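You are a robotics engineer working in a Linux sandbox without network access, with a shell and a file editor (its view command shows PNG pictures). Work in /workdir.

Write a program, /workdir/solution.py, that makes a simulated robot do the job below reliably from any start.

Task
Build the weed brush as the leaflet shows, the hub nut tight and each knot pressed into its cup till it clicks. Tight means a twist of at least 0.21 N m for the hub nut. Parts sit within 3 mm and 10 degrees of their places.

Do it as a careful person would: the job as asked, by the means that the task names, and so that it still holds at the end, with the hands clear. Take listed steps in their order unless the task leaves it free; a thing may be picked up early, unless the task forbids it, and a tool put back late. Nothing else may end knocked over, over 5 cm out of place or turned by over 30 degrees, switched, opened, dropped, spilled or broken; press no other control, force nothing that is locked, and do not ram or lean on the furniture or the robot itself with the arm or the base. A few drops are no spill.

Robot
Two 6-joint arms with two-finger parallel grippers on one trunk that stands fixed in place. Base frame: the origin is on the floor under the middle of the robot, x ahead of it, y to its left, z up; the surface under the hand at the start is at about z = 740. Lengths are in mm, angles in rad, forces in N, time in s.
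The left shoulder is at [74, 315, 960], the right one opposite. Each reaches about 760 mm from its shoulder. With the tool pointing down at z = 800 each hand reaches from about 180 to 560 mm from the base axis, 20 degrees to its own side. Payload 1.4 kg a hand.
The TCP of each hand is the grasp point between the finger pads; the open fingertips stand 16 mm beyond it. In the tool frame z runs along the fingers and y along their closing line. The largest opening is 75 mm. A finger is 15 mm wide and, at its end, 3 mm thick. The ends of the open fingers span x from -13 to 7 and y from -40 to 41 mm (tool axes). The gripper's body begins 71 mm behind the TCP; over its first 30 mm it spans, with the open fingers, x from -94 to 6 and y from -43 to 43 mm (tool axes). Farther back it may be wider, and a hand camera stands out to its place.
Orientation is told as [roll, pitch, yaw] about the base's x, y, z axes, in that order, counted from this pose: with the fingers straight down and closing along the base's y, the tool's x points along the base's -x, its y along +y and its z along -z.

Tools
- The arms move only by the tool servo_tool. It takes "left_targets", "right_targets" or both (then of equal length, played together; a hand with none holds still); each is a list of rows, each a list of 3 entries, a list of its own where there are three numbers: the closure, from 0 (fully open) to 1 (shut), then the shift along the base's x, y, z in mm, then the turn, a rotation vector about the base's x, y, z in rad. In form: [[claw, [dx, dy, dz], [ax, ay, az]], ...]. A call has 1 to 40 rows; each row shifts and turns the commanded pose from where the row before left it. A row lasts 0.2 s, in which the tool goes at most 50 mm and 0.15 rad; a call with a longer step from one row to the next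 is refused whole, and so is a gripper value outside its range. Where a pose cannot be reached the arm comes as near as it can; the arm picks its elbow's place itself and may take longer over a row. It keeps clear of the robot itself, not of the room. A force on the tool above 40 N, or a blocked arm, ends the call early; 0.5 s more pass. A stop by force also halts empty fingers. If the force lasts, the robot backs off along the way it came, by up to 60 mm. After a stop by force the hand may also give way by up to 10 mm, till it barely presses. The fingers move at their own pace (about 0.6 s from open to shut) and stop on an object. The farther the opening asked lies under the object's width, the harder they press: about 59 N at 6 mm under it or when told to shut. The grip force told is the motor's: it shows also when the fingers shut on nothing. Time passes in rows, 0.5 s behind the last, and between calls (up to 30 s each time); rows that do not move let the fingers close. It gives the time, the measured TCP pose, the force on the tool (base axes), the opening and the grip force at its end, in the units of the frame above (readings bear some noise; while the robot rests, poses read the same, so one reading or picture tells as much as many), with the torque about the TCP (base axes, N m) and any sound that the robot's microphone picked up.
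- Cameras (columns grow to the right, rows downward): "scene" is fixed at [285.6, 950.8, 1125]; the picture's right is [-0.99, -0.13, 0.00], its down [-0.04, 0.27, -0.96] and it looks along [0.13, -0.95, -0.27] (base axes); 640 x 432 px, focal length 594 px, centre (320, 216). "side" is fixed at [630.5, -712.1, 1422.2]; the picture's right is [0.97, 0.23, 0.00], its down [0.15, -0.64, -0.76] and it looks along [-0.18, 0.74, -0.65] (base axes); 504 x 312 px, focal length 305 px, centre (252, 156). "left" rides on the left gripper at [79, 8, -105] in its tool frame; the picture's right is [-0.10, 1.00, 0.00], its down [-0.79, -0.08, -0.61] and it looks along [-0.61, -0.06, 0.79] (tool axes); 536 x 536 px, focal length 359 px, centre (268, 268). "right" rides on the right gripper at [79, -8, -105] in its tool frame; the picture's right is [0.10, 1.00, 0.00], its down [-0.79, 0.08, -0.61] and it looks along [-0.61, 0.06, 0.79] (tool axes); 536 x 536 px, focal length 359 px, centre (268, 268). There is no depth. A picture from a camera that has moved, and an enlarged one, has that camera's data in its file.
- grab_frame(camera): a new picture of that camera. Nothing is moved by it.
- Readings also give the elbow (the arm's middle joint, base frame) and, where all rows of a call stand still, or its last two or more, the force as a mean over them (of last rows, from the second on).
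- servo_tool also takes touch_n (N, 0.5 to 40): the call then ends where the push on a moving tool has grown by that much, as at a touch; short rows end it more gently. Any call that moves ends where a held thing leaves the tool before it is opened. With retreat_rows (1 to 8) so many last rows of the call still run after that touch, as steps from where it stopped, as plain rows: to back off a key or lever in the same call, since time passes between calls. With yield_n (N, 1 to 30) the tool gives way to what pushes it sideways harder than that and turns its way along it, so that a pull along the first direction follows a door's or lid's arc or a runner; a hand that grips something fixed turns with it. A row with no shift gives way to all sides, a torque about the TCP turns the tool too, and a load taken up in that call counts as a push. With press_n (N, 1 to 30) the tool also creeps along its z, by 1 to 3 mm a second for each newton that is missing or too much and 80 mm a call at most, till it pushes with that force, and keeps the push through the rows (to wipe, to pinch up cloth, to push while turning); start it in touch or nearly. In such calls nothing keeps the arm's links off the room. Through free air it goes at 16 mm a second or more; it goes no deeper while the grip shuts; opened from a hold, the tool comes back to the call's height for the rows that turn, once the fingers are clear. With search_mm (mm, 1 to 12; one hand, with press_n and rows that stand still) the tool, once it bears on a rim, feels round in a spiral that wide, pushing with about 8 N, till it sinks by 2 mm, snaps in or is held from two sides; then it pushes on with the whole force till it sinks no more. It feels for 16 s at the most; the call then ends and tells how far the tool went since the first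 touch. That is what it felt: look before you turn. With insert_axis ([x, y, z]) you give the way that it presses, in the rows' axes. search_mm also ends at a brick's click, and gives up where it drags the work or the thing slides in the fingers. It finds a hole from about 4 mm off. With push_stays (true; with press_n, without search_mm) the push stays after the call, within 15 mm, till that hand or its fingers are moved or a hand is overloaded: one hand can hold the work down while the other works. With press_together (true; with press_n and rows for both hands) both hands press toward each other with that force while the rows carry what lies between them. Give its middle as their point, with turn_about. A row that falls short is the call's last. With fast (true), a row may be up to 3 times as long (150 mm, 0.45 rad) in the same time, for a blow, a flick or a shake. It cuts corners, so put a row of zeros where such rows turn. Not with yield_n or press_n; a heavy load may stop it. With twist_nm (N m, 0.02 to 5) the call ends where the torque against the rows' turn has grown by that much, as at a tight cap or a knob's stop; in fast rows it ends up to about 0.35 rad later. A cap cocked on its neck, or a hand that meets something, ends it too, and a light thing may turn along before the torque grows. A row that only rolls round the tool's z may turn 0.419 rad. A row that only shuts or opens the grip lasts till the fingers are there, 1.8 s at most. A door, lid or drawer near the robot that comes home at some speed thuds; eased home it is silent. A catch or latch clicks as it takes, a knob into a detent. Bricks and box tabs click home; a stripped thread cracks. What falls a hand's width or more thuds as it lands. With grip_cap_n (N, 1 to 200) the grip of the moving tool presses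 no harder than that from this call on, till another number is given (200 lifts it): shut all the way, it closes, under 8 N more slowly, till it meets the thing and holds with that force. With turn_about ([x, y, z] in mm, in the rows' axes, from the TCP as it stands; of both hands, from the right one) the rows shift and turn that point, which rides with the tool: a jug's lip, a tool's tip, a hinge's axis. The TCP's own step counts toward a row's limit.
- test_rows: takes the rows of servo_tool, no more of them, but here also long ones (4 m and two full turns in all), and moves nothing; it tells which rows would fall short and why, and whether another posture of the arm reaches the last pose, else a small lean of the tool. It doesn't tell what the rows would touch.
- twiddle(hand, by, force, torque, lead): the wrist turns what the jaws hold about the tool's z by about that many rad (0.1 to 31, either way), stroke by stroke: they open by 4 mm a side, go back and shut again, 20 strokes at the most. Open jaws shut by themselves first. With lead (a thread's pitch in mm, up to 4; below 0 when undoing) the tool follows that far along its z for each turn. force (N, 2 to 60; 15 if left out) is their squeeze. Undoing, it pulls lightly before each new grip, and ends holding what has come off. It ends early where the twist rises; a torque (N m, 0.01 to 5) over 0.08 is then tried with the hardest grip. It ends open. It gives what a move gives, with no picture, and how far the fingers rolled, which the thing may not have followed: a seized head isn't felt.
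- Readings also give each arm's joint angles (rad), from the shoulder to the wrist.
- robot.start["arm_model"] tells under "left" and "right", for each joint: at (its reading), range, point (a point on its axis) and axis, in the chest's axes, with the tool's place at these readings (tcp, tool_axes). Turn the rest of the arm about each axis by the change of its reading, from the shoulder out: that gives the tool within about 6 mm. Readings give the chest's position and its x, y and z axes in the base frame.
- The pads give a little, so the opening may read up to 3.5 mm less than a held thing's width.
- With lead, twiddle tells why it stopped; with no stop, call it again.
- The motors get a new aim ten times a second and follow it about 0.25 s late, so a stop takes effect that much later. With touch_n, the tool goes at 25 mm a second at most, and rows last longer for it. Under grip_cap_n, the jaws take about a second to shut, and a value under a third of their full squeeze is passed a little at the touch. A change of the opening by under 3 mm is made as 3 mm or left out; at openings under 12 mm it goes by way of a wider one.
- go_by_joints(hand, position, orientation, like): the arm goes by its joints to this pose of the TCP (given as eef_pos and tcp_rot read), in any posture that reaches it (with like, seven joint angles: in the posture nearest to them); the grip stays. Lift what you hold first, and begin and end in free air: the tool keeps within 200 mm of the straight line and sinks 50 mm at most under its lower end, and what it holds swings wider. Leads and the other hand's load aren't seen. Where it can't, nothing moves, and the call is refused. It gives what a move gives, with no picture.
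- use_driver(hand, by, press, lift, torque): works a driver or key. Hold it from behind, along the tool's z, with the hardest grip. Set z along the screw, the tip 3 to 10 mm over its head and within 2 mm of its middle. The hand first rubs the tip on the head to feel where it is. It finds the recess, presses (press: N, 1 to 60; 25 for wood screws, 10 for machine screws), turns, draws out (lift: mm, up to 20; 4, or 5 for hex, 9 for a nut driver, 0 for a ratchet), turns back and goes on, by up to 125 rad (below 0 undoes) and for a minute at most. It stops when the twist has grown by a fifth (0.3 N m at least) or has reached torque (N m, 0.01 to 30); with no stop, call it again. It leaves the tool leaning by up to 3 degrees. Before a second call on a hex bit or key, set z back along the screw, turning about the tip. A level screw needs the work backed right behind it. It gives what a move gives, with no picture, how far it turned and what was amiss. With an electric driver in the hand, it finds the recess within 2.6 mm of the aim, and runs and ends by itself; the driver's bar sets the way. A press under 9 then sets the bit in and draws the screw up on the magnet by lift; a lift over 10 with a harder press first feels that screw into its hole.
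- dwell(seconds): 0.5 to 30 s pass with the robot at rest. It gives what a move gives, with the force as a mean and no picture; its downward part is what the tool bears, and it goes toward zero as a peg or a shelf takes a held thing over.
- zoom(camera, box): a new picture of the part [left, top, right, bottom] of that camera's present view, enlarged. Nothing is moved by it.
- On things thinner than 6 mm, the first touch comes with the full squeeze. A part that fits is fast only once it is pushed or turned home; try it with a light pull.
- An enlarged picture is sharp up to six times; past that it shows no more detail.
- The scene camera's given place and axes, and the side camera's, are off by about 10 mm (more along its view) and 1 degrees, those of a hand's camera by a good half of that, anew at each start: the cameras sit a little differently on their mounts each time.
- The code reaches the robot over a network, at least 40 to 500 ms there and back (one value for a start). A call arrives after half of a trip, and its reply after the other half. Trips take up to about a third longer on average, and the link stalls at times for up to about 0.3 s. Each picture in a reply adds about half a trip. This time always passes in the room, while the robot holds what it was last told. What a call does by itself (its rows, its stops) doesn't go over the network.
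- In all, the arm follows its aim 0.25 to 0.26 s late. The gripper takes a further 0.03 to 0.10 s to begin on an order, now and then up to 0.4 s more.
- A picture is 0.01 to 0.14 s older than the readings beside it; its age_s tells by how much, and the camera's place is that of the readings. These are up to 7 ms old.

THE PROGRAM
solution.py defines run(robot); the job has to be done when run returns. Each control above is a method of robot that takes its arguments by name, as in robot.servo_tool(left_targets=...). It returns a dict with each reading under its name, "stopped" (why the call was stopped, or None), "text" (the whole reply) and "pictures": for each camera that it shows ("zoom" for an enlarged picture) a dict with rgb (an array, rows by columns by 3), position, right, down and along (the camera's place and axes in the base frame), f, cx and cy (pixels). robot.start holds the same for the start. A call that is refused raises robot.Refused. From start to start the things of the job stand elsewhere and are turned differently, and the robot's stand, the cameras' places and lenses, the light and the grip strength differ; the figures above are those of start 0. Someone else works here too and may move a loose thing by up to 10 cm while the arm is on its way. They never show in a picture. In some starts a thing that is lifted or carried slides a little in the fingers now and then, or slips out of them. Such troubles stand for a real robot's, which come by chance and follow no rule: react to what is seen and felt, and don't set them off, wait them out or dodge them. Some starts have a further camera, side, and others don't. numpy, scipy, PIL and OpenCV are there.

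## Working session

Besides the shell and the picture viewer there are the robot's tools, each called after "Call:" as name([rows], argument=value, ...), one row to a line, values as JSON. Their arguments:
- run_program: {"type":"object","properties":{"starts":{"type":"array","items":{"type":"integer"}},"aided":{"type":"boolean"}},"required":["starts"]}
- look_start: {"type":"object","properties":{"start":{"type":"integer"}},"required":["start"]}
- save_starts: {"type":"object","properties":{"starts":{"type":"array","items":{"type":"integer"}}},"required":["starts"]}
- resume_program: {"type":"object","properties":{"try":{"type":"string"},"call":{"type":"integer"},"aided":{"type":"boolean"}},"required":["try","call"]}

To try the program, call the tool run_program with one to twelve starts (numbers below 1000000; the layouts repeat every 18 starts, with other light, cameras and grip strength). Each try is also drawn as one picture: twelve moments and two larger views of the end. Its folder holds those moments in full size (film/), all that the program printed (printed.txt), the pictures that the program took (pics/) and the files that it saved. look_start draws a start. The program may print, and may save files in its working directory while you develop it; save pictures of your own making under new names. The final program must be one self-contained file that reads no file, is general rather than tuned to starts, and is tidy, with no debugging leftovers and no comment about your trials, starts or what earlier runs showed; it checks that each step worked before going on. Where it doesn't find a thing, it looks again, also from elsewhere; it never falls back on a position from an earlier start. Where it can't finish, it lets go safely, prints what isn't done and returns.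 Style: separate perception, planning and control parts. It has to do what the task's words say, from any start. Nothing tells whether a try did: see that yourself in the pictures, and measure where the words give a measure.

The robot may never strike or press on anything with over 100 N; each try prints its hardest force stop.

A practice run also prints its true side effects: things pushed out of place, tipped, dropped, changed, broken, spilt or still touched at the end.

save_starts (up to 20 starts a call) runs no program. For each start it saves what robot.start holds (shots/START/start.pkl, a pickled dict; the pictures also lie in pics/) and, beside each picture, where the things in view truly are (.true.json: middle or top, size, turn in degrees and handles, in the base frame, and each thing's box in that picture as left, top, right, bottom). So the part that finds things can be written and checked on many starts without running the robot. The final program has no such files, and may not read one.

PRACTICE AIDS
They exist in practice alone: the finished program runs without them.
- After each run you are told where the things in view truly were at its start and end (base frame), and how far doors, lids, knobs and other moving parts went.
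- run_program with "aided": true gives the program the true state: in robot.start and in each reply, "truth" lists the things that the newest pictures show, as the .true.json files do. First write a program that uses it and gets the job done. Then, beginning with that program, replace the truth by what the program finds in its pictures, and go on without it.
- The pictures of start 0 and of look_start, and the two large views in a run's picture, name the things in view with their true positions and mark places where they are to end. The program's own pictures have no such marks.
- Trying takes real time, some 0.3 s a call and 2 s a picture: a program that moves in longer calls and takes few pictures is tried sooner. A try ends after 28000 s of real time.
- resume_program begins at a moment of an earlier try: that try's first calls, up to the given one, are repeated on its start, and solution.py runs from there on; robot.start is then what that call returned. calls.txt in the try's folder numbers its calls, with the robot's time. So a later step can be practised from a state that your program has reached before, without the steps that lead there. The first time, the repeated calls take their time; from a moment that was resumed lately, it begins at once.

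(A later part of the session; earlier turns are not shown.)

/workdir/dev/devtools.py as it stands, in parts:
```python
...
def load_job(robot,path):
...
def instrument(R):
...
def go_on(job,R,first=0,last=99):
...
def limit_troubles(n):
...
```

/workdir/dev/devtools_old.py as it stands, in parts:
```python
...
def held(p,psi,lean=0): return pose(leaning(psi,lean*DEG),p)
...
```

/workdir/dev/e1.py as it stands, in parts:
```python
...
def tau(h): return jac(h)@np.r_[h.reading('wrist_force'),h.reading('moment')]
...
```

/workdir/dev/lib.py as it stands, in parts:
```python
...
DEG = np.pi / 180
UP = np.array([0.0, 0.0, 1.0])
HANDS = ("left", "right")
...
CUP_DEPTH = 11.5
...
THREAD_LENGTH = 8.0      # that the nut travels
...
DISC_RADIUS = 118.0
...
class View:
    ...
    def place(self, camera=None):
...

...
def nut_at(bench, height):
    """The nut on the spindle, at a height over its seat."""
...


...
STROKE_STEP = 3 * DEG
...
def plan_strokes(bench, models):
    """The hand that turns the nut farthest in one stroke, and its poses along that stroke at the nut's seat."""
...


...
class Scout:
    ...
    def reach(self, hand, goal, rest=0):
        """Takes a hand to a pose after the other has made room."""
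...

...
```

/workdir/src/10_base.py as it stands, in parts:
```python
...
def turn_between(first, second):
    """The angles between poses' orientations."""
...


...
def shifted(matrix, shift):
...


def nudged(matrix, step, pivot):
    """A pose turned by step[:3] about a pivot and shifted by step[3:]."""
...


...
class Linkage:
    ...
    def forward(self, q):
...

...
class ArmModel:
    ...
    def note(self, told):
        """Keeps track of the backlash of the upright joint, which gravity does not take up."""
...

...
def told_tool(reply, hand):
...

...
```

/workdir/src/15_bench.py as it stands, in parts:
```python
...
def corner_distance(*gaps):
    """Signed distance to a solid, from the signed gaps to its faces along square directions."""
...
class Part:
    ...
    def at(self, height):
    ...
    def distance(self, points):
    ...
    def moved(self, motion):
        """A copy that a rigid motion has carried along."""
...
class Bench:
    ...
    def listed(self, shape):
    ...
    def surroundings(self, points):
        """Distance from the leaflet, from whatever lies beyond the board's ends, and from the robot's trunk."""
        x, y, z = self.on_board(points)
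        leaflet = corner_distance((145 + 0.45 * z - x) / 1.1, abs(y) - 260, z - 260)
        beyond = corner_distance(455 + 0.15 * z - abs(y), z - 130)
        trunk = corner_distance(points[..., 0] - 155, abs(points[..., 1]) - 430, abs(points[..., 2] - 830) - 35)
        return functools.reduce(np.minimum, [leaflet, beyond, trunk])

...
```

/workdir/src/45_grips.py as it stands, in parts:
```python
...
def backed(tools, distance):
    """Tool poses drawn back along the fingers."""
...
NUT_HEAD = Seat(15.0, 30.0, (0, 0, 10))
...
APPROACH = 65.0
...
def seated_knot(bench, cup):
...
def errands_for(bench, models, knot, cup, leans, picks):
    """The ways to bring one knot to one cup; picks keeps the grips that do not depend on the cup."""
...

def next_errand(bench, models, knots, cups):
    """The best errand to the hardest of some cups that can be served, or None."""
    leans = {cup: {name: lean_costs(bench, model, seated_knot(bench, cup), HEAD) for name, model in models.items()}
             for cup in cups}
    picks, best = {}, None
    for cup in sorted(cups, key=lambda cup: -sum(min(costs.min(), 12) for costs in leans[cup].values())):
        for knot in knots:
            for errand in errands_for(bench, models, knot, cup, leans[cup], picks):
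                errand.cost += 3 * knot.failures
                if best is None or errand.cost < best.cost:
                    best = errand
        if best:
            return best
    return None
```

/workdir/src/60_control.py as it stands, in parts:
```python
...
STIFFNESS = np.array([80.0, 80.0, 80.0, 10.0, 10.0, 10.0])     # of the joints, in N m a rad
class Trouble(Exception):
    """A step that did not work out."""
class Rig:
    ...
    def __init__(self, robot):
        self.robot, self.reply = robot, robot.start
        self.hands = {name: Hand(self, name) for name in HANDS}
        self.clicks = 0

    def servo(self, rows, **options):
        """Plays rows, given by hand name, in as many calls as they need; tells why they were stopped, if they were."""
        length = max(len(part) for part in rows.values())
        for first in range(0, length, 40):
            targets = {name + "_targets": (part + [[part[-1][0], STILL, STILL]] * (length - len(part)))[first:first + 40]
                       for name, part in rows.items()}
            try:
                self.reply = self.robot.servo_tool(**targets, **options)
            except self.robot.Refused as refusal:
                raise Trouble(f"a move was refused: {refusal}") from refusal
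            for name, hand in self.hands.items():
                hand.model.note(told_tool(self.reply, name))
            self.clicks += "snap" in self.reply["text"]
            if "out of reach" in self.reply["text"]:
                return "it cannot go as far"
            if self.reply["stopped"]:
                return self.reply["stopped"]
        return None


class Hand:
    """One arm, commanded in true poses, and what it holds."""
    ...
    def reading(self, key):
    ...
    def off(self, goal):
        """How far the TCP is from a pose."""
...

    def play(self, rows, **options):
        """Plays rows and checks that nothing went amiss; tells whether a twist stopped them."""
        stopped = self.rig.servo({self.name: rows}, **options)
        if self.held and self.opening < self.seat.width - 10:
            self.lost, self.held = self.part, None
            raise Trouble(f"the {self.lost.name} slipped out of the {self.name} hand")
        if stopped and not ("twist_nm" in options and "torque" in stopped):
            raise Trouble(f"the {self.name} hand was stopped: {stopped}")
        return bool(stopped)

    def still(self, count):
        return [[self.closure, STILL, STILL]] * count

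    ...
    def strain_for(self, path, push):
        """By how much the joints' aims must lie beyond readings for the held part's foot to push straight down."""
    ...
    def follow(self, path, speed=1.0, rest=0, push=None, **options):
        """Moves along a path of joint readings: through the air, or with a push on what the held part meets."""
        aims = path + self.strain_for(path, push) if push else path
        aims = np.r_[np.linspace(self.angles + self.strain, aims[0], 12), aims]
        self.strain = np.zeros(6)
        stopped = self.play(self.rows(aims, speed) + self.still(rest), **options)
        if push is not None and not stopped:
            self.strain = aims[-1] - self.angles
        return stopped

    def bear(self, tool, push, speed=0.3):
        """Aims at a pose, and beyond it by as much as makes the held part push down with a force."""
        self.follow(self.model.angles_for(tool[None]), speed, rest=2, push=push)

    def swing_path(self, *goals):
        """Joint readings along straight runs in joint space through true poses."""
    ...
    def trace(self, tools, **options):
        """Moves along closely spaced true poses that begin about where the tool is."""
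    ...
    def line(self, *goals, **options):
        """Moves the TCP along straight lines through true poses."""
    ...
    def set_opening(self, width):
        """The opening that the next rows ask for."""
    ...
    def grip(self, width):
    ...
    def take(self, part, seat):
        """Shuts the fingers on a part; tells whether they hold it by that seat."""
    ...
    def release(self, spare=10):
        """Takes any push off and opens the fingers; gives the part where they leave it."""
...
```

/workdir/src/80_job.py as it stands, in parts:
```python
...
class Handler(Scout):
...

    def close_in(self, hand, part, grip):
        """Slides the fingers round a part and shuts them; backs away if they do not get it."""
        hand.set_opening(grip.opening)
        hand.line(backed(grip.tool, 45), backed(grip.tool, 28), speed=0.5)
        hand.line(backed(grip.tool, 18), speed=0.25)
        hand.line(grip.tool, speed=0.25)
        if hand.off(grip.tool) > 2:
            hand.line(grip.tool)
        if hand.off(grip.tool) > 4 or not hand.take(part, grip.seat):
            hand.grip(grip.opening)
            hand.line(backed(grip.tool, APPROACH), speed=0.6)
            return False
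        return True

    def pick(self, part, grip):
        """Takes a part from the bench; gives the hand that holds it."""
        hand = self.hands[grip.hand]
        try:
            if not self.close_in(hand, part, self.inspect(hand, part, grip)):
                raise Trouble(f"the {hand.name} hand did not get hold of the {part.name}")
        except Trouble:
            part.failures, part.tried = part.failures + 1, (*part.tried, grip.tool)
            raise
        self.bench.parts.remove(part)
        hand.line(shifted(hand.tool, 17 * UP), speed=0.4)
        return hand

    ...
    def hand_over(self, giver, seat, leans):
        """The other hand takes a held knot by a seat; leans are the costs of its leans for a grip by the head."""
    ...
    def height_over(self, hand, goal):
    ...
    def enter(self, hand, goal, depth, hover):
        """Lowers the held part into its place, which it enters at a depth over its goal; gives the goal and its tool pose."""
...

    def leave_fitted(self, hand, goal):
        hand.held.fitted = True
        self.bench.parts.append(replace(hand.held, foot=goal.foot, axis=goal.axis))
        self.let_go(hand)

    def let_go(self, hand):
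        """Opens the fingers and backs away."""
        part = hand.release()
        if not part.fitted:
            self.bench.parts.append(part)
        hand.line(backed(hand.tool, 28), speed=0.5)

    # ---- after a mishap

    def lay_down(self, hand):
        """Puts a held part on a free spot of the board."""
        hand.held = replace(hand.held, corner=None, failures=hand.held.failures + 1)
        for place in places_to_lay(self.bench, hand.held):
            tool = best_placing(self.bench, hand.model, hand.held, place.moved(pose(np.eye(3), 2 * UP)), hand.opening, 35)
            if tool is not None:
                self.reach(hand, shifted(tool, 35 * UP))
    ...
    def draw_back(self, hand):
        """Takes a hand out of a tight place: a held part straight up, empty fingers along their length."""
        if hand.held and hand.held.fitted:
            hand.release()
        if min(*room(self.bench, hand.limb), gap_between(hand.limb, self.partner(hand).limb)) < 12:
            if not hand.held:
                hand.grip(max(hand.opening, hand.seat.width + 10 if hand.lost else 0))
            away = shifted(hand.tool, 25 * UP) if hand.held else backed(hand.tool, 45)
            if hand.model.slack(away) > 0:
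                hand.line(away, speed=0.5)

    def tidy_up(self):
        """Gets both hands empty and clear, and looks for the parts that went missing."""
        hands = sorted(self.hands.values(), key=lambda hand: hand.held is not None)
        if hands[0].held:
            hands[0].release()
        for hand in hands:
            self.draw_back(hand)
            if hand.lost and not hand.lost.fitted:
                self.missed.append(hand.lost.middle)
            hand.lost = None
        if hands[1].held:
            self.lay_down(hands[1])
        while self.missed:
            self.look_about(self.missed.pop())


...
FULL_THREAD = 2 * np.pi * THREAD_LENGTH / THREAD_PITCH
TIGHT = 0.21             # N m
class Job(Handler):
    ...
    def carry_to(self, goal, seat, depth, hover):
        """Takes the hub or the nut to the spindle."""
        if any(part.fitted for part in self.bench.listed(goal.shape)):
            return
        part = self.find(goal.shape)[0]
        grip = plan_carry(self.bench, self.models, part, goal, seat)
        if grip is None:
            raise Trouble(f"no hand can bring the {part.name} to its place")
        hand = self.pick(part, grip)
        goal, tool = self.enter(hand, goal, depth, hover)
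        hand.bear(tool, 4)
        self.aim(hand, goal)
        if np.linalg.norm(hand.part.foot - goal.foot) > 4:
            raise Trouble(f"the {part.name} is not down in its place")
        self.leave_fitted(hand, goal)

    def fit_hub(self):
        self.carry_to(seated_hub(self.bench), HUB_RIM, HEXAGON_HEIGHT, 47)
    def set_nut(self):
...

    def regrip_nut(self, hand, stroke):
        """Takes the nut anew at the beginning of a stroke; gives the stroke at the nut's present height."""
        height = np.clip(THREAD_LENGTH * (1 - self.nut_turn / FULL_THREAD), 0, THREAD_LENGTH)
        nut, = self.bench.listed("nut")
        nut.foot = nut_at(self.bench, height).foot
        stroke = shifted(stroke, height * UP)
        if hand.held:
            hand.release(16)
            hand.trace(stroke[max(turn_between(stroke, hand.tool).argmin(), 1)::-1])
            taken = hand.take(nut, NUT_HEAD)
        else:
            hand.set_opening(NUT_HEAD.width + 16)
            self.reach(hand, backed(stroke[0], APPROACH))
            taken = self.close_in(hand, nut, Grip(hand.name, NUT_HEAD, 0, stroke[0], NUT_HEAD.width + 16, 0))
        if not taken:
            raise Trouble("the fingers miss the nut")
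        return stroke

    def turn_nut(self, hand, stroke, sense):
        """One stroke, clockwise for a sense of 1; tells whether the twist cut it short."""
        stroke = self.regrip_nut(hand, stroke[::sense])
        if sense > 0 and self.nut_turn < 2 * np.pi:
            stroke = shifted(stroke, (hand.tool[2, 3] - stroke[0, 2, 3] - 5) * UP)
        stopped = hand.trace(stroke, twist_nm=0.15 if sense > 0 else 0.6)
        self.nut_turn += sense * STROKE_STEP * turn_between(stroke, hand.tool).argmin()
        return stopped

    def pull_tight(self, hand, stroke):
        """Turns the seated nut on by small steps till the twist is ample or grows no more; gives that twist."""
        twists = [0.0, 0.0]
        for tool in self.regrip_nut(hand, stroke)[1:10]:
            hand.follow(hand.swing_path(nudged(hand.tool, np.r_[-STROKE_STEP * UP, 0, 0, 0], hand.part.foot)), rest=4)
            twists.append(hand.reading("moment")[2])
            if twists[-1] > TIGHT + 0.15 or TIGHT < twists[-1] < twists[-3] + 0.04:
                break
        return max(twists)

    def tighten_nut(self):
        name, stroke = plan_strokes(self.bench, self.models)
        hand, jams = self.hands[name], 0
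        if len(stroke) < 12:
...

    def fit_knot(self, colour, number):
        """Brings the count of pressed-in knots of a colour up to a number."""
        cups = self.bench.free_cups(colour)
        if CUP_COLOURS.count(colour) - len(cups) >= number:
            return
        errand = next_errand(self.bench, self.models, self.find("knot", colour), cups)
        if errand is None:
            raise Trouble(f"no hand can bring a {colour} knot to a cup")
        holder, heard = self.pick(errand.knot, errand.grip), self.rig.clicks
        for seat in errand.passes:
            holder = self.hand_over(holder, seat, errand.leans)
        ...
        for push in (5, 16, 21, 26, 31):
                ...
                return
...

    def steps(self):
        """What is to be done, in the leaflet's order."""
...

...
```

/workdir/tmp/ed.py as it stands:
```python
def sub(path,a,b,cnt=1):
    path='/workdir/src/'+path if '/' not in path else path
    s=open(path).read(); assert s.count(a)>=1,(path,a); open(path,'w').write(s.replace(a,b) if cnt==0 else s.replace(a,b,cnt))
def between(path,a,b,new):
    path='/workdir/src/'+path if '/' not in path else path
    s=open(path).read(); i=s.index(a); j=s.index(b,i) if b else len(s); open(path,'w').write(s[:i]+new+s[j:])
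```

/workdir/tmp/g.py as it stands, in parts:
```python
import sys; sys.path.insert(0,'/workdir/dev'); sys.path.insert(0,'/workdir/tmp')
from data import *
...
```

```bash
cd /workdir
cat > tmp/p1.py <<'EOF'
import sys; sys.path.insert(0,'/workdir/tmp')
from ed import *
f='60_control.py'
sub(f,'''        self.hands = {name: Hand(self, name) for name in HANDS}
        self.clicks = 0
''','''        self.hands = {name: Hand(self, name) for name in HANDS}
''')
sub(f,'''            for name, hand in self.hands.items():
                hand.model.note(told_tool(self.reply, name))
            self.clicks += "snap" in self.reply["text"]
''','''            for name, hand in self.hands.items():
                hand.model.note(told_tool(self.reply, name))
''')
between(f,'    def play(self, rows','    def still(','''    def play(self, rows, may_stop=None, **options):
        """Plays rows and checks that nothing went amiss; tells whether they were stopped for a reason that may be."""
        stopped = self.rig.servo({self.name: rows}, **options)
        if self.held and self.held.shape == "knot" and "snap" in self.rig.reply["text"]:
            self.held.fitted = True
        if self.held and not self.held.fitted and self.opening < self.seat.width - 10:
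            self.lost, self.held = self.part, None
            raise Trouble(f"the {self.lost.name} slipped out of the {self.name} hand")
        if stopped and not (may_stop and may_stop in stopped):
            raise Trouble(f"the {self.name} hand was stopped: {stopped}")
        return bool(stopped)

''')
sub(f,'''        aims = path + self.strain_for(path, push) if push else path
''','''        aims = path + self.strain_for(path, push) if push else path
''')
sub(f,'''speed, rest=2, push=push)''','''speed, rest=2, push=push, may_stop="blocked")''')
f='15_bench.py'
sub(f,'''corner_distance(points[..., 0] - 155, abs(points[..., 1]) - 430, abs(points[..., 2] - 830) - 35)''','''corner_distance(points[..., 0] - 168, abs(points[..., 1]) - 430, abs(points[..., 2] - 838) - 43)''')
f='80_job.py'
between(f,'    def leave_fitted(','    # ---- after a mishap','''    def let_go(self, hand, place=None):
        """Opens the fingers and backs away; a place is where the part is known to be."""
        part = hand.release()
        self.bench.parts.append(replace(part, foot=place.foot, axis=place.axis) if place else part)
        hand.line(backed(hand.tool, 45), speed=0.6)

''')
sub(f,'''        if hand.held and hand.held.fitted:
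            hand.release()
''','''        if hand.held and hand.held.fitted:
            self.let_go(hand)
''')
sub(f,'''            if hand.lost and not hand.lost.fitted:
''','''            if hand.lost:
''')
sub(f,'''        self.leave_fitted(hand, goal)

    def fit_hub''','''        hand.held.fitted = True
        self.let_go(hand, goal)

    def fit_hub''')
between(f,'        holder, heard = self.pick(','    def steps(','''        holder = self.pick(errand.knot, errand.grip)
        for seat in errand.passes:
            holder = self.hand_over(holder, seat, errand.leans)
        self.press_home(holder, *self.enter(holder, seated_knot(self.bench, errand.cup), CUP_DEPTH, 29))

''')
sub(f,'''    def fit_knot(self''','''    def press_home(self, hand, goal, tool):
        """Pushes a knot that stands in its cup ever harder till it clicks; a light pull tells if a click went unheard."""
        for push in (5, 14, 17, 20, 25):
            hand.bear(shifted(tool, UP), push, speed=0.5)
            if hand.held.fitted:
                break
        else:
            hand.bear(tool, -4)
            if self.height_over(hand, goal) > 6:
                raise Trouble(f"the {hand.held.name} does not click")
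            hand.held.fitted = True
        self.let_go(hand, goal)

    def fit_knot(self''')
between(f,'    def regrip_nut(','    def press_home(','''    def regrip_nut(self, hand, stroke):
        """Takes the nut anew at the beginning of a stroke; gives the stroke at the nut's present height."""
        height = np.clip(THREAD_LENGTH * (1 - self.nut_turn / FULL_THREAD), 0, THREAD_LENGTH)
        stroke = shifted(stroke, height * UP)
        if hand.held:
            self.bench.parts.append(hand.release(16))
            hand.trace(stroke[max(turn_between(stroke, hand.tool).argmin(), 1)::-1])
        else:
            hand.set_opening(NUT_HEAD.width + 16)
            self.reach(hand, backed(stroke[0], APPROACH))
            self.slide_round(hand, stroke[0])
        nut, = self.bench.listed("nut")
        nut.foot, nut.axis = nut_at(self.bench, height).foot, UP
        taken = hand.take(nut, NUT_HEAD)
        if taken or hand.opening < NUT_HEAD.width - 8:
            self.bench.parts.remove(nut)
        if not taken:
            hand.grip(NUT_HEAD.width + 16)
            raise Trouble("the fingers miss the nut")
        return stroke

    def turn_nut(self, hand, stroke, sense):
        """One stroke, clockwise for a sense of 1; tells whether the twist cut it short.

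        A light push lets the thread take; a firmer one near the seat keeps the disc from turning along.
        """
        stroke = self.regrip_nut(hand, stroke[::sense])
        share = self.nut_turn / FULL_THREAD
        push = None if sense < 0 or 0.15 < share < 0.85 else 2 if share < 0.5 else 6
        if push:
            hand.bear(hand.tool, push, speed=0.6)
        stopped = hand.trace(stroke, push=push, twist_nm=0.15 if sense > 0 else 0.6, may_stop="torque")
        self.nut_turn += sense * STROKE_STEP * turn_between(stroke, hand.tool).argmin()
        return stopped

    def pull_tight(self, hand, stroke):
        """Turns the seated nut on by small steps till the twist is ample or grows no more; gives that twist."""
        self.regrip_nut(hand, stroke)
        hand.bear(hand.tool, 8, speed=0.6)
        twists = [0.0, 0.0]
        for _ in range(10):
            turned = nudged(hand.tool, np.r_[-STROKE_STEP * UP, 0, 0, 0], hand.part.foot)
            hand.follow(hand.swing_path(turned), rest=3, push=8)
            twists.append(hand.reading("moment")[2])
            if len(twists) > 4 and (twists[-1] > TIGHT + 0.15 or TIGHT < twists[-1] < twists[-3] + 0.04):
                break
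        return max(twists)

    def tighten_nut(self):
        self.set_nut()
        name, stroke = plan_strokes(self.bench, self.models)
        hand, jams = self.hands[name], 0
        if len(stroke) < 12:
            raise Trouble("no hand can turn the nut")
        while self.nut_turn < 1.6 * FULL_THREAD and jams < 3:
            if not self.turn_nut(hand, stroke, 1):
                jams = 0
            elif self.nut_turn < 0.7 * FULL_THREAD:
                jams += 1
            elif self.pull_tight(hand, stroke) > TIGHT + 0.04:
                self.let_go(hand, nut_at(self.bench, 0))
                return
        for _ in range(int(min(self.nut_turn, FULL_THREAD) / (STROKE_STEP * len(stroke))) + 2 if jams else 0):
            self.turn_nut(hand, stroke, -1)
        self.nut_turn = 0.0
        raise Trouble("the nut runs askew" if jams else "the nut does not take the thread")

''')
between(f,'    def close_in(','    def pick(','''    def slide_round(self, hand, tool):
        """Slides the open fingers to a grip; the last steps are short, so that they end well."""
        hand.line(backed(tool, 45), backed(tool, 28), speed=0.5)
        hand.line(backed(tool, 18), speed=0.25)
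        hand.line(tool, speed=0.25)
        if hand.off(tool) > 2:
            hand.line(tool)

    def close_in(self, hand, part, grip):
        """Shuts the fingers round a part; backs away if they do not get it."""
        hand.set_opening(grip.opening)
        self.slide_round(hand, grip.tool)
        if hand.off(grip.tool) > 4 or not hand.take(part, grip.seat):
            hand.grip(grip.opening)
            hand.line(backed(grip.tool, APPROACH), speed=0.6)
            return False
        return True

''')
f='45_grips.py'
sub(f,'''def next_errand(''','''def in_the_way(bench, cup):
    """The loose parts that stand in a cup or lie over it."""
    column = seated_knot(bench, cup).at(np.linspace(12, 80, 8))
    return [part for part in bench.parts if not part.fitted and part.distance(column).min() < 10]


def next_errand(''')
sub(f,'''        for knot in knots:
            for errand in errands_for(bench, models, knot, cup, leans[cup], picks):
                errand.cost += 3 * knot.failures
''','''        for knot in (knot for knot in knots if in_the_way(bench, cup) in ([], [knot])):
            for errand in errands_for(bench, models, knot, cup, leans[cup], picks):
                errand.cost += 3 * knot.failures - 8 * (np.linalg.norm(knot.middle - bench.disc[:3, 3]) < DISC_RADIUS)
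''')
EOF
python3 tmp/p1.py && python3 build.py && cat > dev/e3.py <<'EOF'
from e1 import *
def offs(h):
    L=h.model.linkage; A=L.forward(h.angles); B=L.forward(h.angles+h.strain)
    return f"|d|={np.linalg.norm(B[:3,3]-A[:3,3]):.0f} ang={turn_between(A,B)/DEG:.1f} strain={(h.strain/DEG).round(1)}"
def run(robot):
  try:
    job,R=load_job(robot,'024_start36/job_194'); instrument(R); limit_troubles(4)
    f=Hand.bear
    def bear(h,tool,push,**k):
        f(h,tool,push,**k); print('   bear',push,'off',(h.part.foot-h.held.moved(tool).foot).round(1),offs(h),'tau',tau(h).round(2))
    Hand.bear=bear
    g=Job.press_home; count=[0]
    def press(j,h,goal,tool):
        count[0]+=1
        if count[0] in (2,3):
            h.bear(shifted(tool,UP),5,speed=0.5)
            for scale in ([1]*6,[1,1,1,.5,1,1],[1,1,.3,.3,1,1]):
                print('SCALE',scale); K=lib.STIFFNESS.copy(); lib.STIFFNESS[:]=K/scale
                for push in ((9,11,12,13,14,16,18,20,22,24,27) if scale[3]==1 else (16,19,22,25,28)):
                    h.bear(shifted(tool,UP),push,speed=0.7)
                    if not h.strain.any(): break
                h.bear(shifted(tool,UP),0,speed=0.7); lib.STIFFNESS[:]=K
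        g(j,h,goal,tool)
    Job.press_home=press
    go_on(job,R,4,9)
  except Exception: traceback.print_exc(file=sys.stdout)
EOF
cat solution.py; grep -n "clicks\|leave_fitted" src/*.py
```

```text
import sys; sys.path.insert(0,'/workdir/dev')
from e3 import run
src/80_job.py:300:        """Pushes a knot that stands in its cup ever harder till it clicks; a light pull tells if a click went unheard."""
```

Call:
resume_program(try="024_start36", call=194, aided=true)

```text
start 36: the program ran to its end; ended at 837 s after 160 calls; force stops 0; side effects: none; picture: runs/028_start36/film.png
truly, at the start (base frame, mm): drive hub middle [348.0, 200.0, 756.0], turned -76.0 degrees; hub nut middle [595.0, -333.0, 759.0], turned -157.0 degrees; white knot middle [600.0, 222.0, 758.0], turned -6.0 degrees; white knot middle [470.0, 224.0, 779.0], turned 92.0 degrees; white knot middle [410.0, 337.0, 779.0], turned -90.0 degrees; white knot middle [580.0, -171.0, 758.0], turned 67.0 degrees; white knot middle [410.0, -221.0, 779.0], turned -90.0 degrees; white knot middle [619.0, -129.0, 758.0], turned -7.0 degrees; brown knot middle [552.0, 180.0, 758.0], turned 50.0 degrees; brown knot middle [591.0, 357.0, 758.0], turned -131.0 degrees; brown knot middle [470.0, 337.0, 779.0], turned -90.0 degrees; brown knot middle [470.0, -165.0, 779.0], turned -90.0 degrees; brown knot middle [569.0, -217.0, 758.0], turned 179.0 degrees; brown knot middle [353.0, -330.0, 758.0], turned -70.0 degrees; black knot middle [530.0, 225.0, 779.0], turned -90.0 degrees; black knot middle [530.0, 281.0, 779.0], turned -90.0 degrees
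truly, at the end (base frame, mm): drive hub middle [505.0, 31.0, 766.0], turned -91.0 degrees; hub nut middle [505.0, 30.0, 784.0], turned -129.0 degrees; white knot middle [504.0, -26.0, 790.0], turned -87.0 degrees; white knot middle [553.0, 1.0, 790.0], turned 74.0 degrees; white knot middle [554.0, 57.0, 790.0], turned -122.0 degrees; white knot middle [580.0, -171.0, 758.0], turned 67.0 degrees; white knot middle [506.0, 86.0, 790.0], turned -63.0 degrees; white knot middle [457.0, 60.0, 790.0], turned -51.0 degrees; brown knot middle [552.0, 180.0, 758.0], turned 50.0 degrees; brown knot middle [590.0, 358.0, 758.0], turned -131.0 degrees; brown knot middle [470.0, 337.0, 779.0], turned -90.0 degrees; brown knot middle [470.0, -165.0, 779.0], turned -90.0 degrees; brown knot middle [569.0, -217.0, 758.0], turned 179.0 degrees; brown knot middle [353.0, -329.0, 758.0], turned -71.0 degrees; black knot middle [530.0, 225.0, 779.0], turned -90.0 degrees; black knot middle [530.0, 281.0, 779.0], turned -90.0 degrees
```

```bash
cd /workdir && grep -vE "^    #|^      off" runs/028_start36/out.txt | sed 's/  */ /g' | cut -c1-170 | sed -n 12,140p
```

```text
 bear 5 off [ 1.6 -0.2 0.1] |d|=32 ang=5.2 strain=[-0.1 2. 0.8 2.4 0.1 -0.1] tau [-0.15 -4.15 -3.05 -1.12 0.04 -0.03]
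 bear 14 off [-1.3 -0.4 -2.5] |d|=83 ang=13.5 strain=[ 0.1 5.2 2.7 5.6 0.4 -0.1] tau [ 0.2 -7.02 -4.32 -1.09 -0.12 0.02]
 bear 17 off [-2.4 -0.2 -4.4] |d|=99 ang=16.3 strain=[0. 6.3 3. 7.1 0.5 0.2] tau [ 0.15 -8.39 -4.95 -1.08 -0.08 -0.05]
SAVED job_213 t=564.1 cpu=3
===== 5 press in white knot 2
PICK left white knot [471.74 225.28 779.5 ] [0. 0. 1.] seat 52.0 angle 30 open 36.5 cost 0.4
 seen white knot [474.82 224.32 779.5 ] ax=[0. 0. 1.] tilt=0.0 | ERR [ 4. -0.7 0.1] tilt=0 yaw=92.0 white knot q 0.54 open 36.5 cost 0.0
 take True 22.4 part in tool [1.05 1.32 7.13] [-0.5 0.01 -0.86]
ENTER left [552.64 1.46 759.5 ] lean 30
 disc (array([504.4, 31.2]), -1.21) []
 disc (array([503.5, 32.4]), -1.08) []
 inhand q 1.51 dfoot [-1.78 2.25 3.47] dtop [-1.06 1.34 3.46] white knot [549.63 4.74 824.15] ax=[ 0.01 -0.02 1. ] tilt=1.2 | ERR [1.8 0.7 1.8] tilt=1 yaw=74.0 white knot
 bear 0 off [ 1.3 -1.4 6. ] |d|=6 ang=0.6 strain=[ 0. 0.7 -0.1 0.1 0. 0.1] tau [-0.14 -1.89 -1.85 -0.99 0.05 -0.05]
 height 11.5 foot off [ 1.32 -1.43] axis [-0.01 0.01 1. ]
 bear 3 off [-1.2 0.2 -6. ] |d|=16 ang=3.3 strain=[-0. 1. -0.4 2.7 -0.1 0.2] tau [-0.59 -1.19 -0.76 -0.24 0.17 -0.06]
 height 2.5 foot off [-1.15 0.21] axis [0. 0. 1.]
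 bear 5 off [-0.8 0.6 0.4] |d|=36 ang=5.7 strain=[-0.1 2.3 0.5 2.8 0. 0.2] tau [-0.36 -2.97 -1.65 -0.33 0.13 -0.09]
SCALE [1, 1, 1, 1, 1, 1]
 bear 9 off [-1.6 0.6 -1.1] |d|=62 ang=10.2 strain=[-0.1 4. 1. 5.2 -0.1 0.2] tau [ 0.03 -4.71 -2.63 -0.56 0.01 -0. ]
 bear 11 off [-1.5 0.6 -1.4] |d|=76 ang=12.5 strain=[-0.1 4.9 1.1 6.5 -0.1 0.2] tau [ 0.07 -5.86 -3.73 -1.15 0.01 -0.02]
 bear 12 off [-1.5 0.7 -1.8] |d|=82 ang=13.6 strain=[-0.1 5.3 1.3 7.1 -0.1 0.2] tau [-0.16 -7.07 -4.44 -1.31 0.09 -0.02]
 bear 13 off [-2.3 0.5 -2.2] |d|=89 ang=14.5 strain=[-0.1 5.5 1.8 7.2 -0.1 0.2] tau [-0.31 -7.57 -4.89 -1.54 0.11 -0.01]
 bear 14 off [-2.4 1.1 -3.5] |d|=94 ang=15.5 strain=[-0.1 5.8 2. 7.7 -0. 0.2] tau [ 0.61 -6.95 -4.27 -1.22 -0.11 0.02]
 bear 16 off [-1.9 0.8 -4.6] |d|=107 ang=17.7 strain=[-0.1 6.2 3. 8.5 0. 0.3] tau [ 0.04 -8.83 -5.62 -1.75 0.03 -0.03]
 bear 18 off [-2.4 0.8 -5.2] |d|=120 ang=19.8 strain=[-0.1 7. 3.3 9.5 0. 0.3] tau [ 0.17 -9.08 -5.25 -1.31 -0.03 0.06]
 bear 20 off [-3.2 0.9 -6.3] |d|=132 ang=21.9 strain=[-0. 7.6 3.8 10.5 0. 0.3] tau [ -0.08 -10.37 -5.92 -1.38 0.08 0.02]
 bear 22 off [ 1.9 -1.8 0.3] |d|=0 ang=0.0 strain=[0. 0. 0. 0. 0. 0.] tau [ 0.58 -1.36 -0.82 -0.24 -0.22 -0.03]
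 bear 0 off [ 1.8 -1.5 0.3] |d|=2 ang=0.6 strain=[ 0.1 0.1 -0.3 0.8 0.2 0.2] tau [-0.12 0.21 0.59 0.46 0.02 0.01]
SCALE [1, 1, 1, 0.5, 1, 1]
 bear 16 off [-0.1 -0.7 -4.5] |d|=97 ang=13.9 strain=[-0. 5.8 3.6 4.5 0. 0.1] tau [ 0.41 -8.9 -4.92 -1. -0.13 -0.01]
 bear 19 off [-1.1 -0.2 -5.6] |d|=114 ang=16.1 strain=[-0. 6.6 5. 4.4 -0. 0.1] tau [ -0.1 -11. -5.92 -1.14 -0.02 -0.01]
 bear 22 off [-2.6 0.7 -8.1] |d|=129 ang=18.6 strain=[-0.1 8. 4.7 5.9 -0.1 -0. ] tau [ 0.15 -12. -6.45 -1.2 -0.08 -0.03]
 bear 25 off [ -4.8 1.5 -12.1] |d|=142 ang=21.0 strain=[-0. 9.1 4.7 7.2 -0. 0. ] tau [ -0.04 -13.43 -7.05 -1.19 0.01 -0.05]
 bear 28 off [ 2.7 -2. -0.7] |d|=0 ang=0.0 strain=[0. 0. 0. 0. 0. 0.] tau [ 0.36 -1.25 -0.11 0.4 -0.18 0.06]
 bear 0 off [ 1.9 -1.5 -0.3] |d|=2 ang=0.6 strain=[ 0.1 0. -0.4 0.9 0.2 0. ] tau [ 0.16 -0.07 0.25 0.25 -0.09 -0. ]
SCALE [1, 1, 0.3, 0.3, 1, 1]
 bear 16 off [-0.1 -0.4 -4.3] |d|=73 ang=8.8 strain=[ 0. 4.6 3.7 0.5 0.1 -0.1] tau [ 0.32 -8.67 -4.01 -0.21 -0.11 0.06]
 bear 19 off [-0.6 -0.3 -5.1] |d|=87 ang=10.4 strain=[ 0. 5.6 4.2 0.6 0.1 -0.2] tau [-0.44 -9.98 -4.8 -0.37 0.1 0.03]
 bear 22 off [-0.5 -0.3 -5.9] |d|=100 ang=12.1 strain=[-0. 6.5 4.7 0.9 0.1 -0.2] tau [ 0.18 -11.98 -5.92 -0.6 -0.11 0.05]
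 bear 25 off [-1. -0.6 -6.8] |d|=113 ang=13.6 strain=[ 0. 7.3 5.5 0.8 0. -0.3] tau [ 0.25 -13.44 -6.48 -0.5 -0.13 -0.06]
 bear 28 off [ 1.4 -1.3 -0.4] |d|=0 ang=0.0 strain=[0. 0. 0. 0. 0. 0.] tau [-0.06 -0.77 -0.38 -0.07 -0.04 0.11]
 bear 0 off [ 3.5 -1.4 -0.1] |d|=3 ang=0.7 strain=[ 0.1 -0.2 0.2 0.7 0.3 -0. ] tau [ 0.38 -0.44 -0.42 -0.19 -0.2 -0.04]
 bear 5 off [ 2.5 -1.1 -1.6] |d|=36 ang=6.0 strain=[0. 1.5 1.5 2.9 0.2 0. ] tau [-0.1 -3.67 -2.8 -1.22 0.03 0.12]
SAVED job_255 t=638.4 cpu=6
===== 6 press in white knot 3
PICK right white knot [ 411.1 -218.96 779.5 ] [0. 0. 1.] seat 52.0 angle 35 open 36.5 cost 0.6
 seen white knot [ 413.54 -218.85 779.5 ] ax=[0. 0. 1.] tilt=0.0 | ERR [2.7 2.1 0.1] tilt=0 yaw=-90.0 white knot q 0.76 open 36.5 cost 0.0
 take True 22.7 part in tool [ 1.47 -0.22 6.45] [-0.58 -0. -0.82]
ENTER right [505.58 87.15 759.5 ] lean 35
 disc (array([506. , 30.8]), -1.15) []
 disc (array([505.5, 29.3]), -1.44) []
 inhand q 1.51 dfoot [-2. -0.39 1.27] dtop [-0.73 -1.21 1.26] white knot [502.72 85.91 817.33] ax=[ 0.02 -0.01 1. ] tilt=1.4 | ERR [1.9 0.9 1.9] tilt=1 yaw=-61.0 white kn
 bear 0 off [ 0.7 -0.5 0.1] |d|=1 ang=0.5 strain=[-0.1 0.2 -0.4 0.5 -0.5 -0. ] tau [-0.11 -0.15 -0.09 -0.01 0.03 0.03]
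 height 5.6 foot off [ 0.74 -0.52] axis [-0.01 0. 1. ]
 height 5.6 foot off [ 0.74 -0.52] axis [-0.01 0. 1. ]
 bear 5 off [-0.9 -1.4 -0.2] |d|=38 ang=6.1 strain=[-0.1 2.3 0.6 3.2 -0.6 0. ] tau [ 0.05 -3.24 -2.12 -0.69 -0.02 0. ]
SCALE [1, 1, 1, 1, 1, 1]
 bear 9 off [-2. -1.6 -1.4] |d|=68 ang=10.8 strain=[-0.1 3.8 1.7 5.3 -0.8 -0.2] tau [ 0.13 -5.3 -3.42 -1.11 -0.02 -0.01]
 bear 11 off [-2.9 -1.6 -2.2] |d|=82 ang=13.1 strain=[-0.2 4.6 2.1 6.4 -1. -0.2] tau [ 0.51 -6.59 -4.15 -1.31 -0.13 0.01]
 bear 12 off [-3.8 -1.5 -2.6] |d|=89 ang=14.0 strain=[-0.2 4.7 3.1 6.2 -0.8 0. ] tau [ 0.28 -6.7 -4.1 -1.22 -0.05 0.03]
 bear 13 off [-3.3 -1.5 -4.1] |d|=95 ang=15.6 strain=[-0.2 5.3 2.3 8. -1. -0. ] tau [ 0.39 -7.28 -4.74 -1.6 -0.11 0.01]
 bear 14 off [-3.6 -1.1 -4.6] |d|=102 ang=16.7 strain=[-0.2 5.6 2.8 8.4 -0.9 0. ] tau [ 0.47 -6.81 -4.1 -1.22 -0.1 0.04]
 bear 16 off [1.4 2. 0.2] |d|=0 ang=0.0 strain=[0. 0. 0. 0. 0. 0.] tau [ 0.2 -0.76 -0.79 -0.4 -0.06 0.01]
 bear 0 off [2.5 0.5 0.1] |d|=2 ang=0.8 strain=[ 0. 0.3 -0.8 1.3 -0.3 -0. ] tau [ 0.17 -0.02 0.11 0.08 -0.02 0.05]
SCALE [1, 1, 1, 0.5, 1, 1]
 bear 16 off [-0.2 -1. -5. ] |d|=104 ang=14.8 strain=[ 0.1 6. 3.8 5.1 -0.7 0.2] tau [ 0.44 -8.98 -5.09 -1.28 -0.06 0.03]
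 bear 19 off [-0.6 -1.3 -6. ] |d|=122 ang=17.8 strain=[ 0.1 7.4 3.9 6.5 -0.8 0.3] tau [ 0.3 -11.01 -6.26 -1.59 -0.05 0. ]
 bear 22 off [-2.4 -2.2 -8.3] |d|=139 ang=20.3 strain=[ 0.1 8.6 4.2 7.6 -0.7 0.3] tau [ -0.22 -12.4 -6.77 -1.55 0.12 -0.05]
 bear 25 off [ 2.6 1. -0.8] |d|=0 ang=0.0 strain=[0. 0. 0. 0. 0. 0.] tau [-0.37 -0.69 -0.14 0.12 0.14 0.01]
 bear 0 off [ 2.2 1.2 -0.6] |d|=2 ang=0.7 strain=[ 0. 0. -0.5 1.1 0. 0.2] tau [ 0.21 -0.44 -0.05 0.07 -0.08 0.02]
SCALE [1, 1, 0.3, 0.3, 1, 1]
 bear 16 off [-0.6 0.1 -4.8] |d|=78 ang=9.4 strain=[ 0.1 4.9 3.4 1.1 -0.4 0.3] tau [ 0.17 -7.95 -3.97 -0.59 -0.04 0.06]
 bear 19 off [-1. 0.2 -5.7] |d|=92 ang=11.3 strain=[ 0.1 6.1 3.6 1.6 -0.4 0.4] tau [-0.16 -9.17 -4.08 -0.18 0.02 -0.04]
 bear 22 off [-1.2 -0.1 -6.5] |d|=107 ang=13.0 strain=[ 0.1 6.9 4.4 1.6 -0.6 0.4] tau [ -0.43 -10.86 -5.2 -0.58 0.13 -0.05]
 bear 25 off [-1.4 -0.1 -7.4] |d|=121 ang=14.8 strain=[ 0. 8. 4.8 2. -1. 0.5] tau [ -0.18 -12.63 -6.08 -0.7 0.05 -0.05]
 bear 28 off [ -2.2 -1.3 -10.6] |d|=133 ang=16.1 strain=[ 0. 8.4 6. 1.6 -1.1 0.8] tau [ -0.51 -14. -6.81 -0.83 0.23 -0.09]
 bear 0 off [ 3.2 1.8 -1.8] |d|=4 ang=1.0 strain=[-0.1 -0.5 0.3 0.8 -0.3 0.7] tau [-0.17 0.22 -0.48 -0.53 0.02 -0.18]
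 bear 5 off [ 1.7 1.4 -3.9] |d|=38 ang=6.4 strain=[-0.1 1.4 1.5 3.6 -0.3 0.8] tau [-0.42 -3.95 -2.68 -0.97 0.2 -0.11]
SAVED job_292 t=706.4 cpu=9
===== 7 press in white knot 4
PICK left white knot [603.32 222.88 758.75] [-0.42 -0.9 0.09] seat 11.5 angle -70 open 26.0 cost 0.4
 seen white knot [602.92 224.94 758.75] ax=[-0.39 -0.92 0.09] tilt=84.8 | ERR [ 2.1 2.9 -0.6] tilt=85 yaw=-4.0 white knot q 1.0 open 26.0 cost 0.5
 take True 12.5 part in tool [ 1.02 1.31 12.53] [ 0.94 0. -0.34]
PASS from left to seat 52.0
 inhand q 0.88 dfoot [ 0.89 -1.05 0.9 ] dtop [-0.33 -0.32 -0.9 ] white knot [332.69 71.12 885.82] ax=[-0.85 -0.3 0.43] tilt=64.7 | ERR [ 1.9 -0.9 -0.6] tilt=63 yaw=-29.0 
 take True 22.9 part in tool [-0.1 -0.23 7.61] [-0.34 0. -0.94]
ENTER right [504.84 -25.18 759.5 ] lean 20
 disc (array([507. , 31.7]), -1.23) []
 disc (array([506.4, 30.9]), -1.34) []
 inhand q 1.48 dfoot [1.74 0.92 0.11] dtop [1.81 0.8 0.11] white knot [505.67 -25.26 817.4 ] ax=[-0. 0. 1.] tilt=0.2 | ERR [1.9 0.7 2. ] tilt=1 yaw=-86.0 white knot
 bear 0 off [-0.1 0.2 0.3] |d|=0 ang=0.3 strain=[ 0.1 0.1 -0.1 0.1 0.3 0.1] tau [ 0.22 0.31 0.16 0.02 -0.06 -0. ]
 height 5.8 foot off [-0.13 0.21] axis [ 0. -0. 1.]
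 height 5.8 foot off [-0.13 0.21] axis [ 0. -0. 1.]
 bear 5 off [-1.1 -0.5 0.7] |d|=26 ang=3.8 strain=[ 0.1 1.8 1.3 0.7 0.1 -0.3] tau [ 0.19 -2.67 -1.46 -0.14 -0.07 0.04]
 bear 14 off [-2. -1.2 -1.2] |d|=70 ang=10.9 strain=[ 0.1 4.9 2.8 3.2 0.1 -0.2] tau [-0.39 -6.5 -3.66 -0.47 0.05 0.01]
 bear 17 off [-2.6 -1. -3.1] |d|=83 ang=13.2 strain=[ 0. 5.8 3.3 4.1 -0.2 -0.4] tau [ 0.29 -7.99 -4.64 -0.7 -0.17 -0.01]
SAVED job_322 t=769.5 cpu=12
===== 8 press in white knot 5
PICK right white knot [ 620.42 -127.14 758.75] [-0.45 -0.89 0.09] seat 11.5 angle -65 open 26.0 cost 0.9
 seen white knot [ 620.68 -127.25 758.75] ax=[-0.41 -0.91 0.09] tilt=84.8 | ERR [ 0.9 1.7 -0.6] tilt=85 yaw=-6.0 white knot q 1.04 open 26.0 cost 0.9
 take True 12.3 part in tool [ 1.44 3.11 14.49] [ 0.91 0. -0.42]
PASS from right to seat 52.0
 inhand q 0.24 dfoot [0.94 0.7 0.1 ] dtop [-1.27 0.53 -1.78] white knot [389.16 -69.14 883.31] ax=[-0.59 0.54 0.6 ] tilt=52.8 | ERR [ 0.4 2.9 -1.1] tilt=50 yaw=-116.0 whi
 take True 22.9 part in tool [ 0.21 -1.02 6.31] [-0.43 -0. -0.9 ]
ENTER left [459.13 60.7 759.5 ] lean 25
 disc (array([507.6, 32.2]), -1.07) []
 disc (array([507. , 33.1]), -0.75) []
 inhand q 1.44 dfoot [-0.45 -0.36 -1.61] dtop [ 0.46 0.22 -1.62] white knot [456.19 61.22 816.29] ax=[0.02 0.01 1. ] tilt=1.2 | ERR [1.4 2.2 1.9] tilt=1 yaw=-52.0 white k
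 bear 0 off [ 0.6 -0.7 5.4] |d|=5 ang=0.1 strain=[ 0.1 0.4 0.7 -1.1 0.2 -0. ] tau [ 0.03 -1.56 -0.33 0.37 -0.02 0.02]
 height 10.9 foot off [ 0.64 -0.66] axis [-0. -0. 1.]
 bear 3 off [-0.9 -0. -5.4] |d|=12 ang=2.4 strain=[0.3 0.3 0.4 1.7 0.6 0.2] tau [ 0.25 -0.67 -0.45 -0.14 -0.08 0.04]
 height 3.1 foot off [-0.92 -0.01] axis [ 0. -0.01 1. ]
 bear 5 off [-0.9 -0.5 1.3] |d|=27 ang=4.3 strain=[0.3 1.6 1.4 1.2 0.6 0.3] tau [ 0.07 -3.3 -2.2 -0.51 -0.06 0.04]
 bear 14 off [-3.3 -0.8 -2.1] |d|=70 ang=12.1 strain=[0.2 4.3 2.6 5.2 0.3 0.1] tau [-0.15 -6.45 -3.9 -0.77 0.02 -0.05]
SAVED job_352 t=831.1 cpu=15
END t= 837.2 free [[3], [6, 8, 10, 12, 14, 16], [7, 9, 11, 13, 15, 17]]
```

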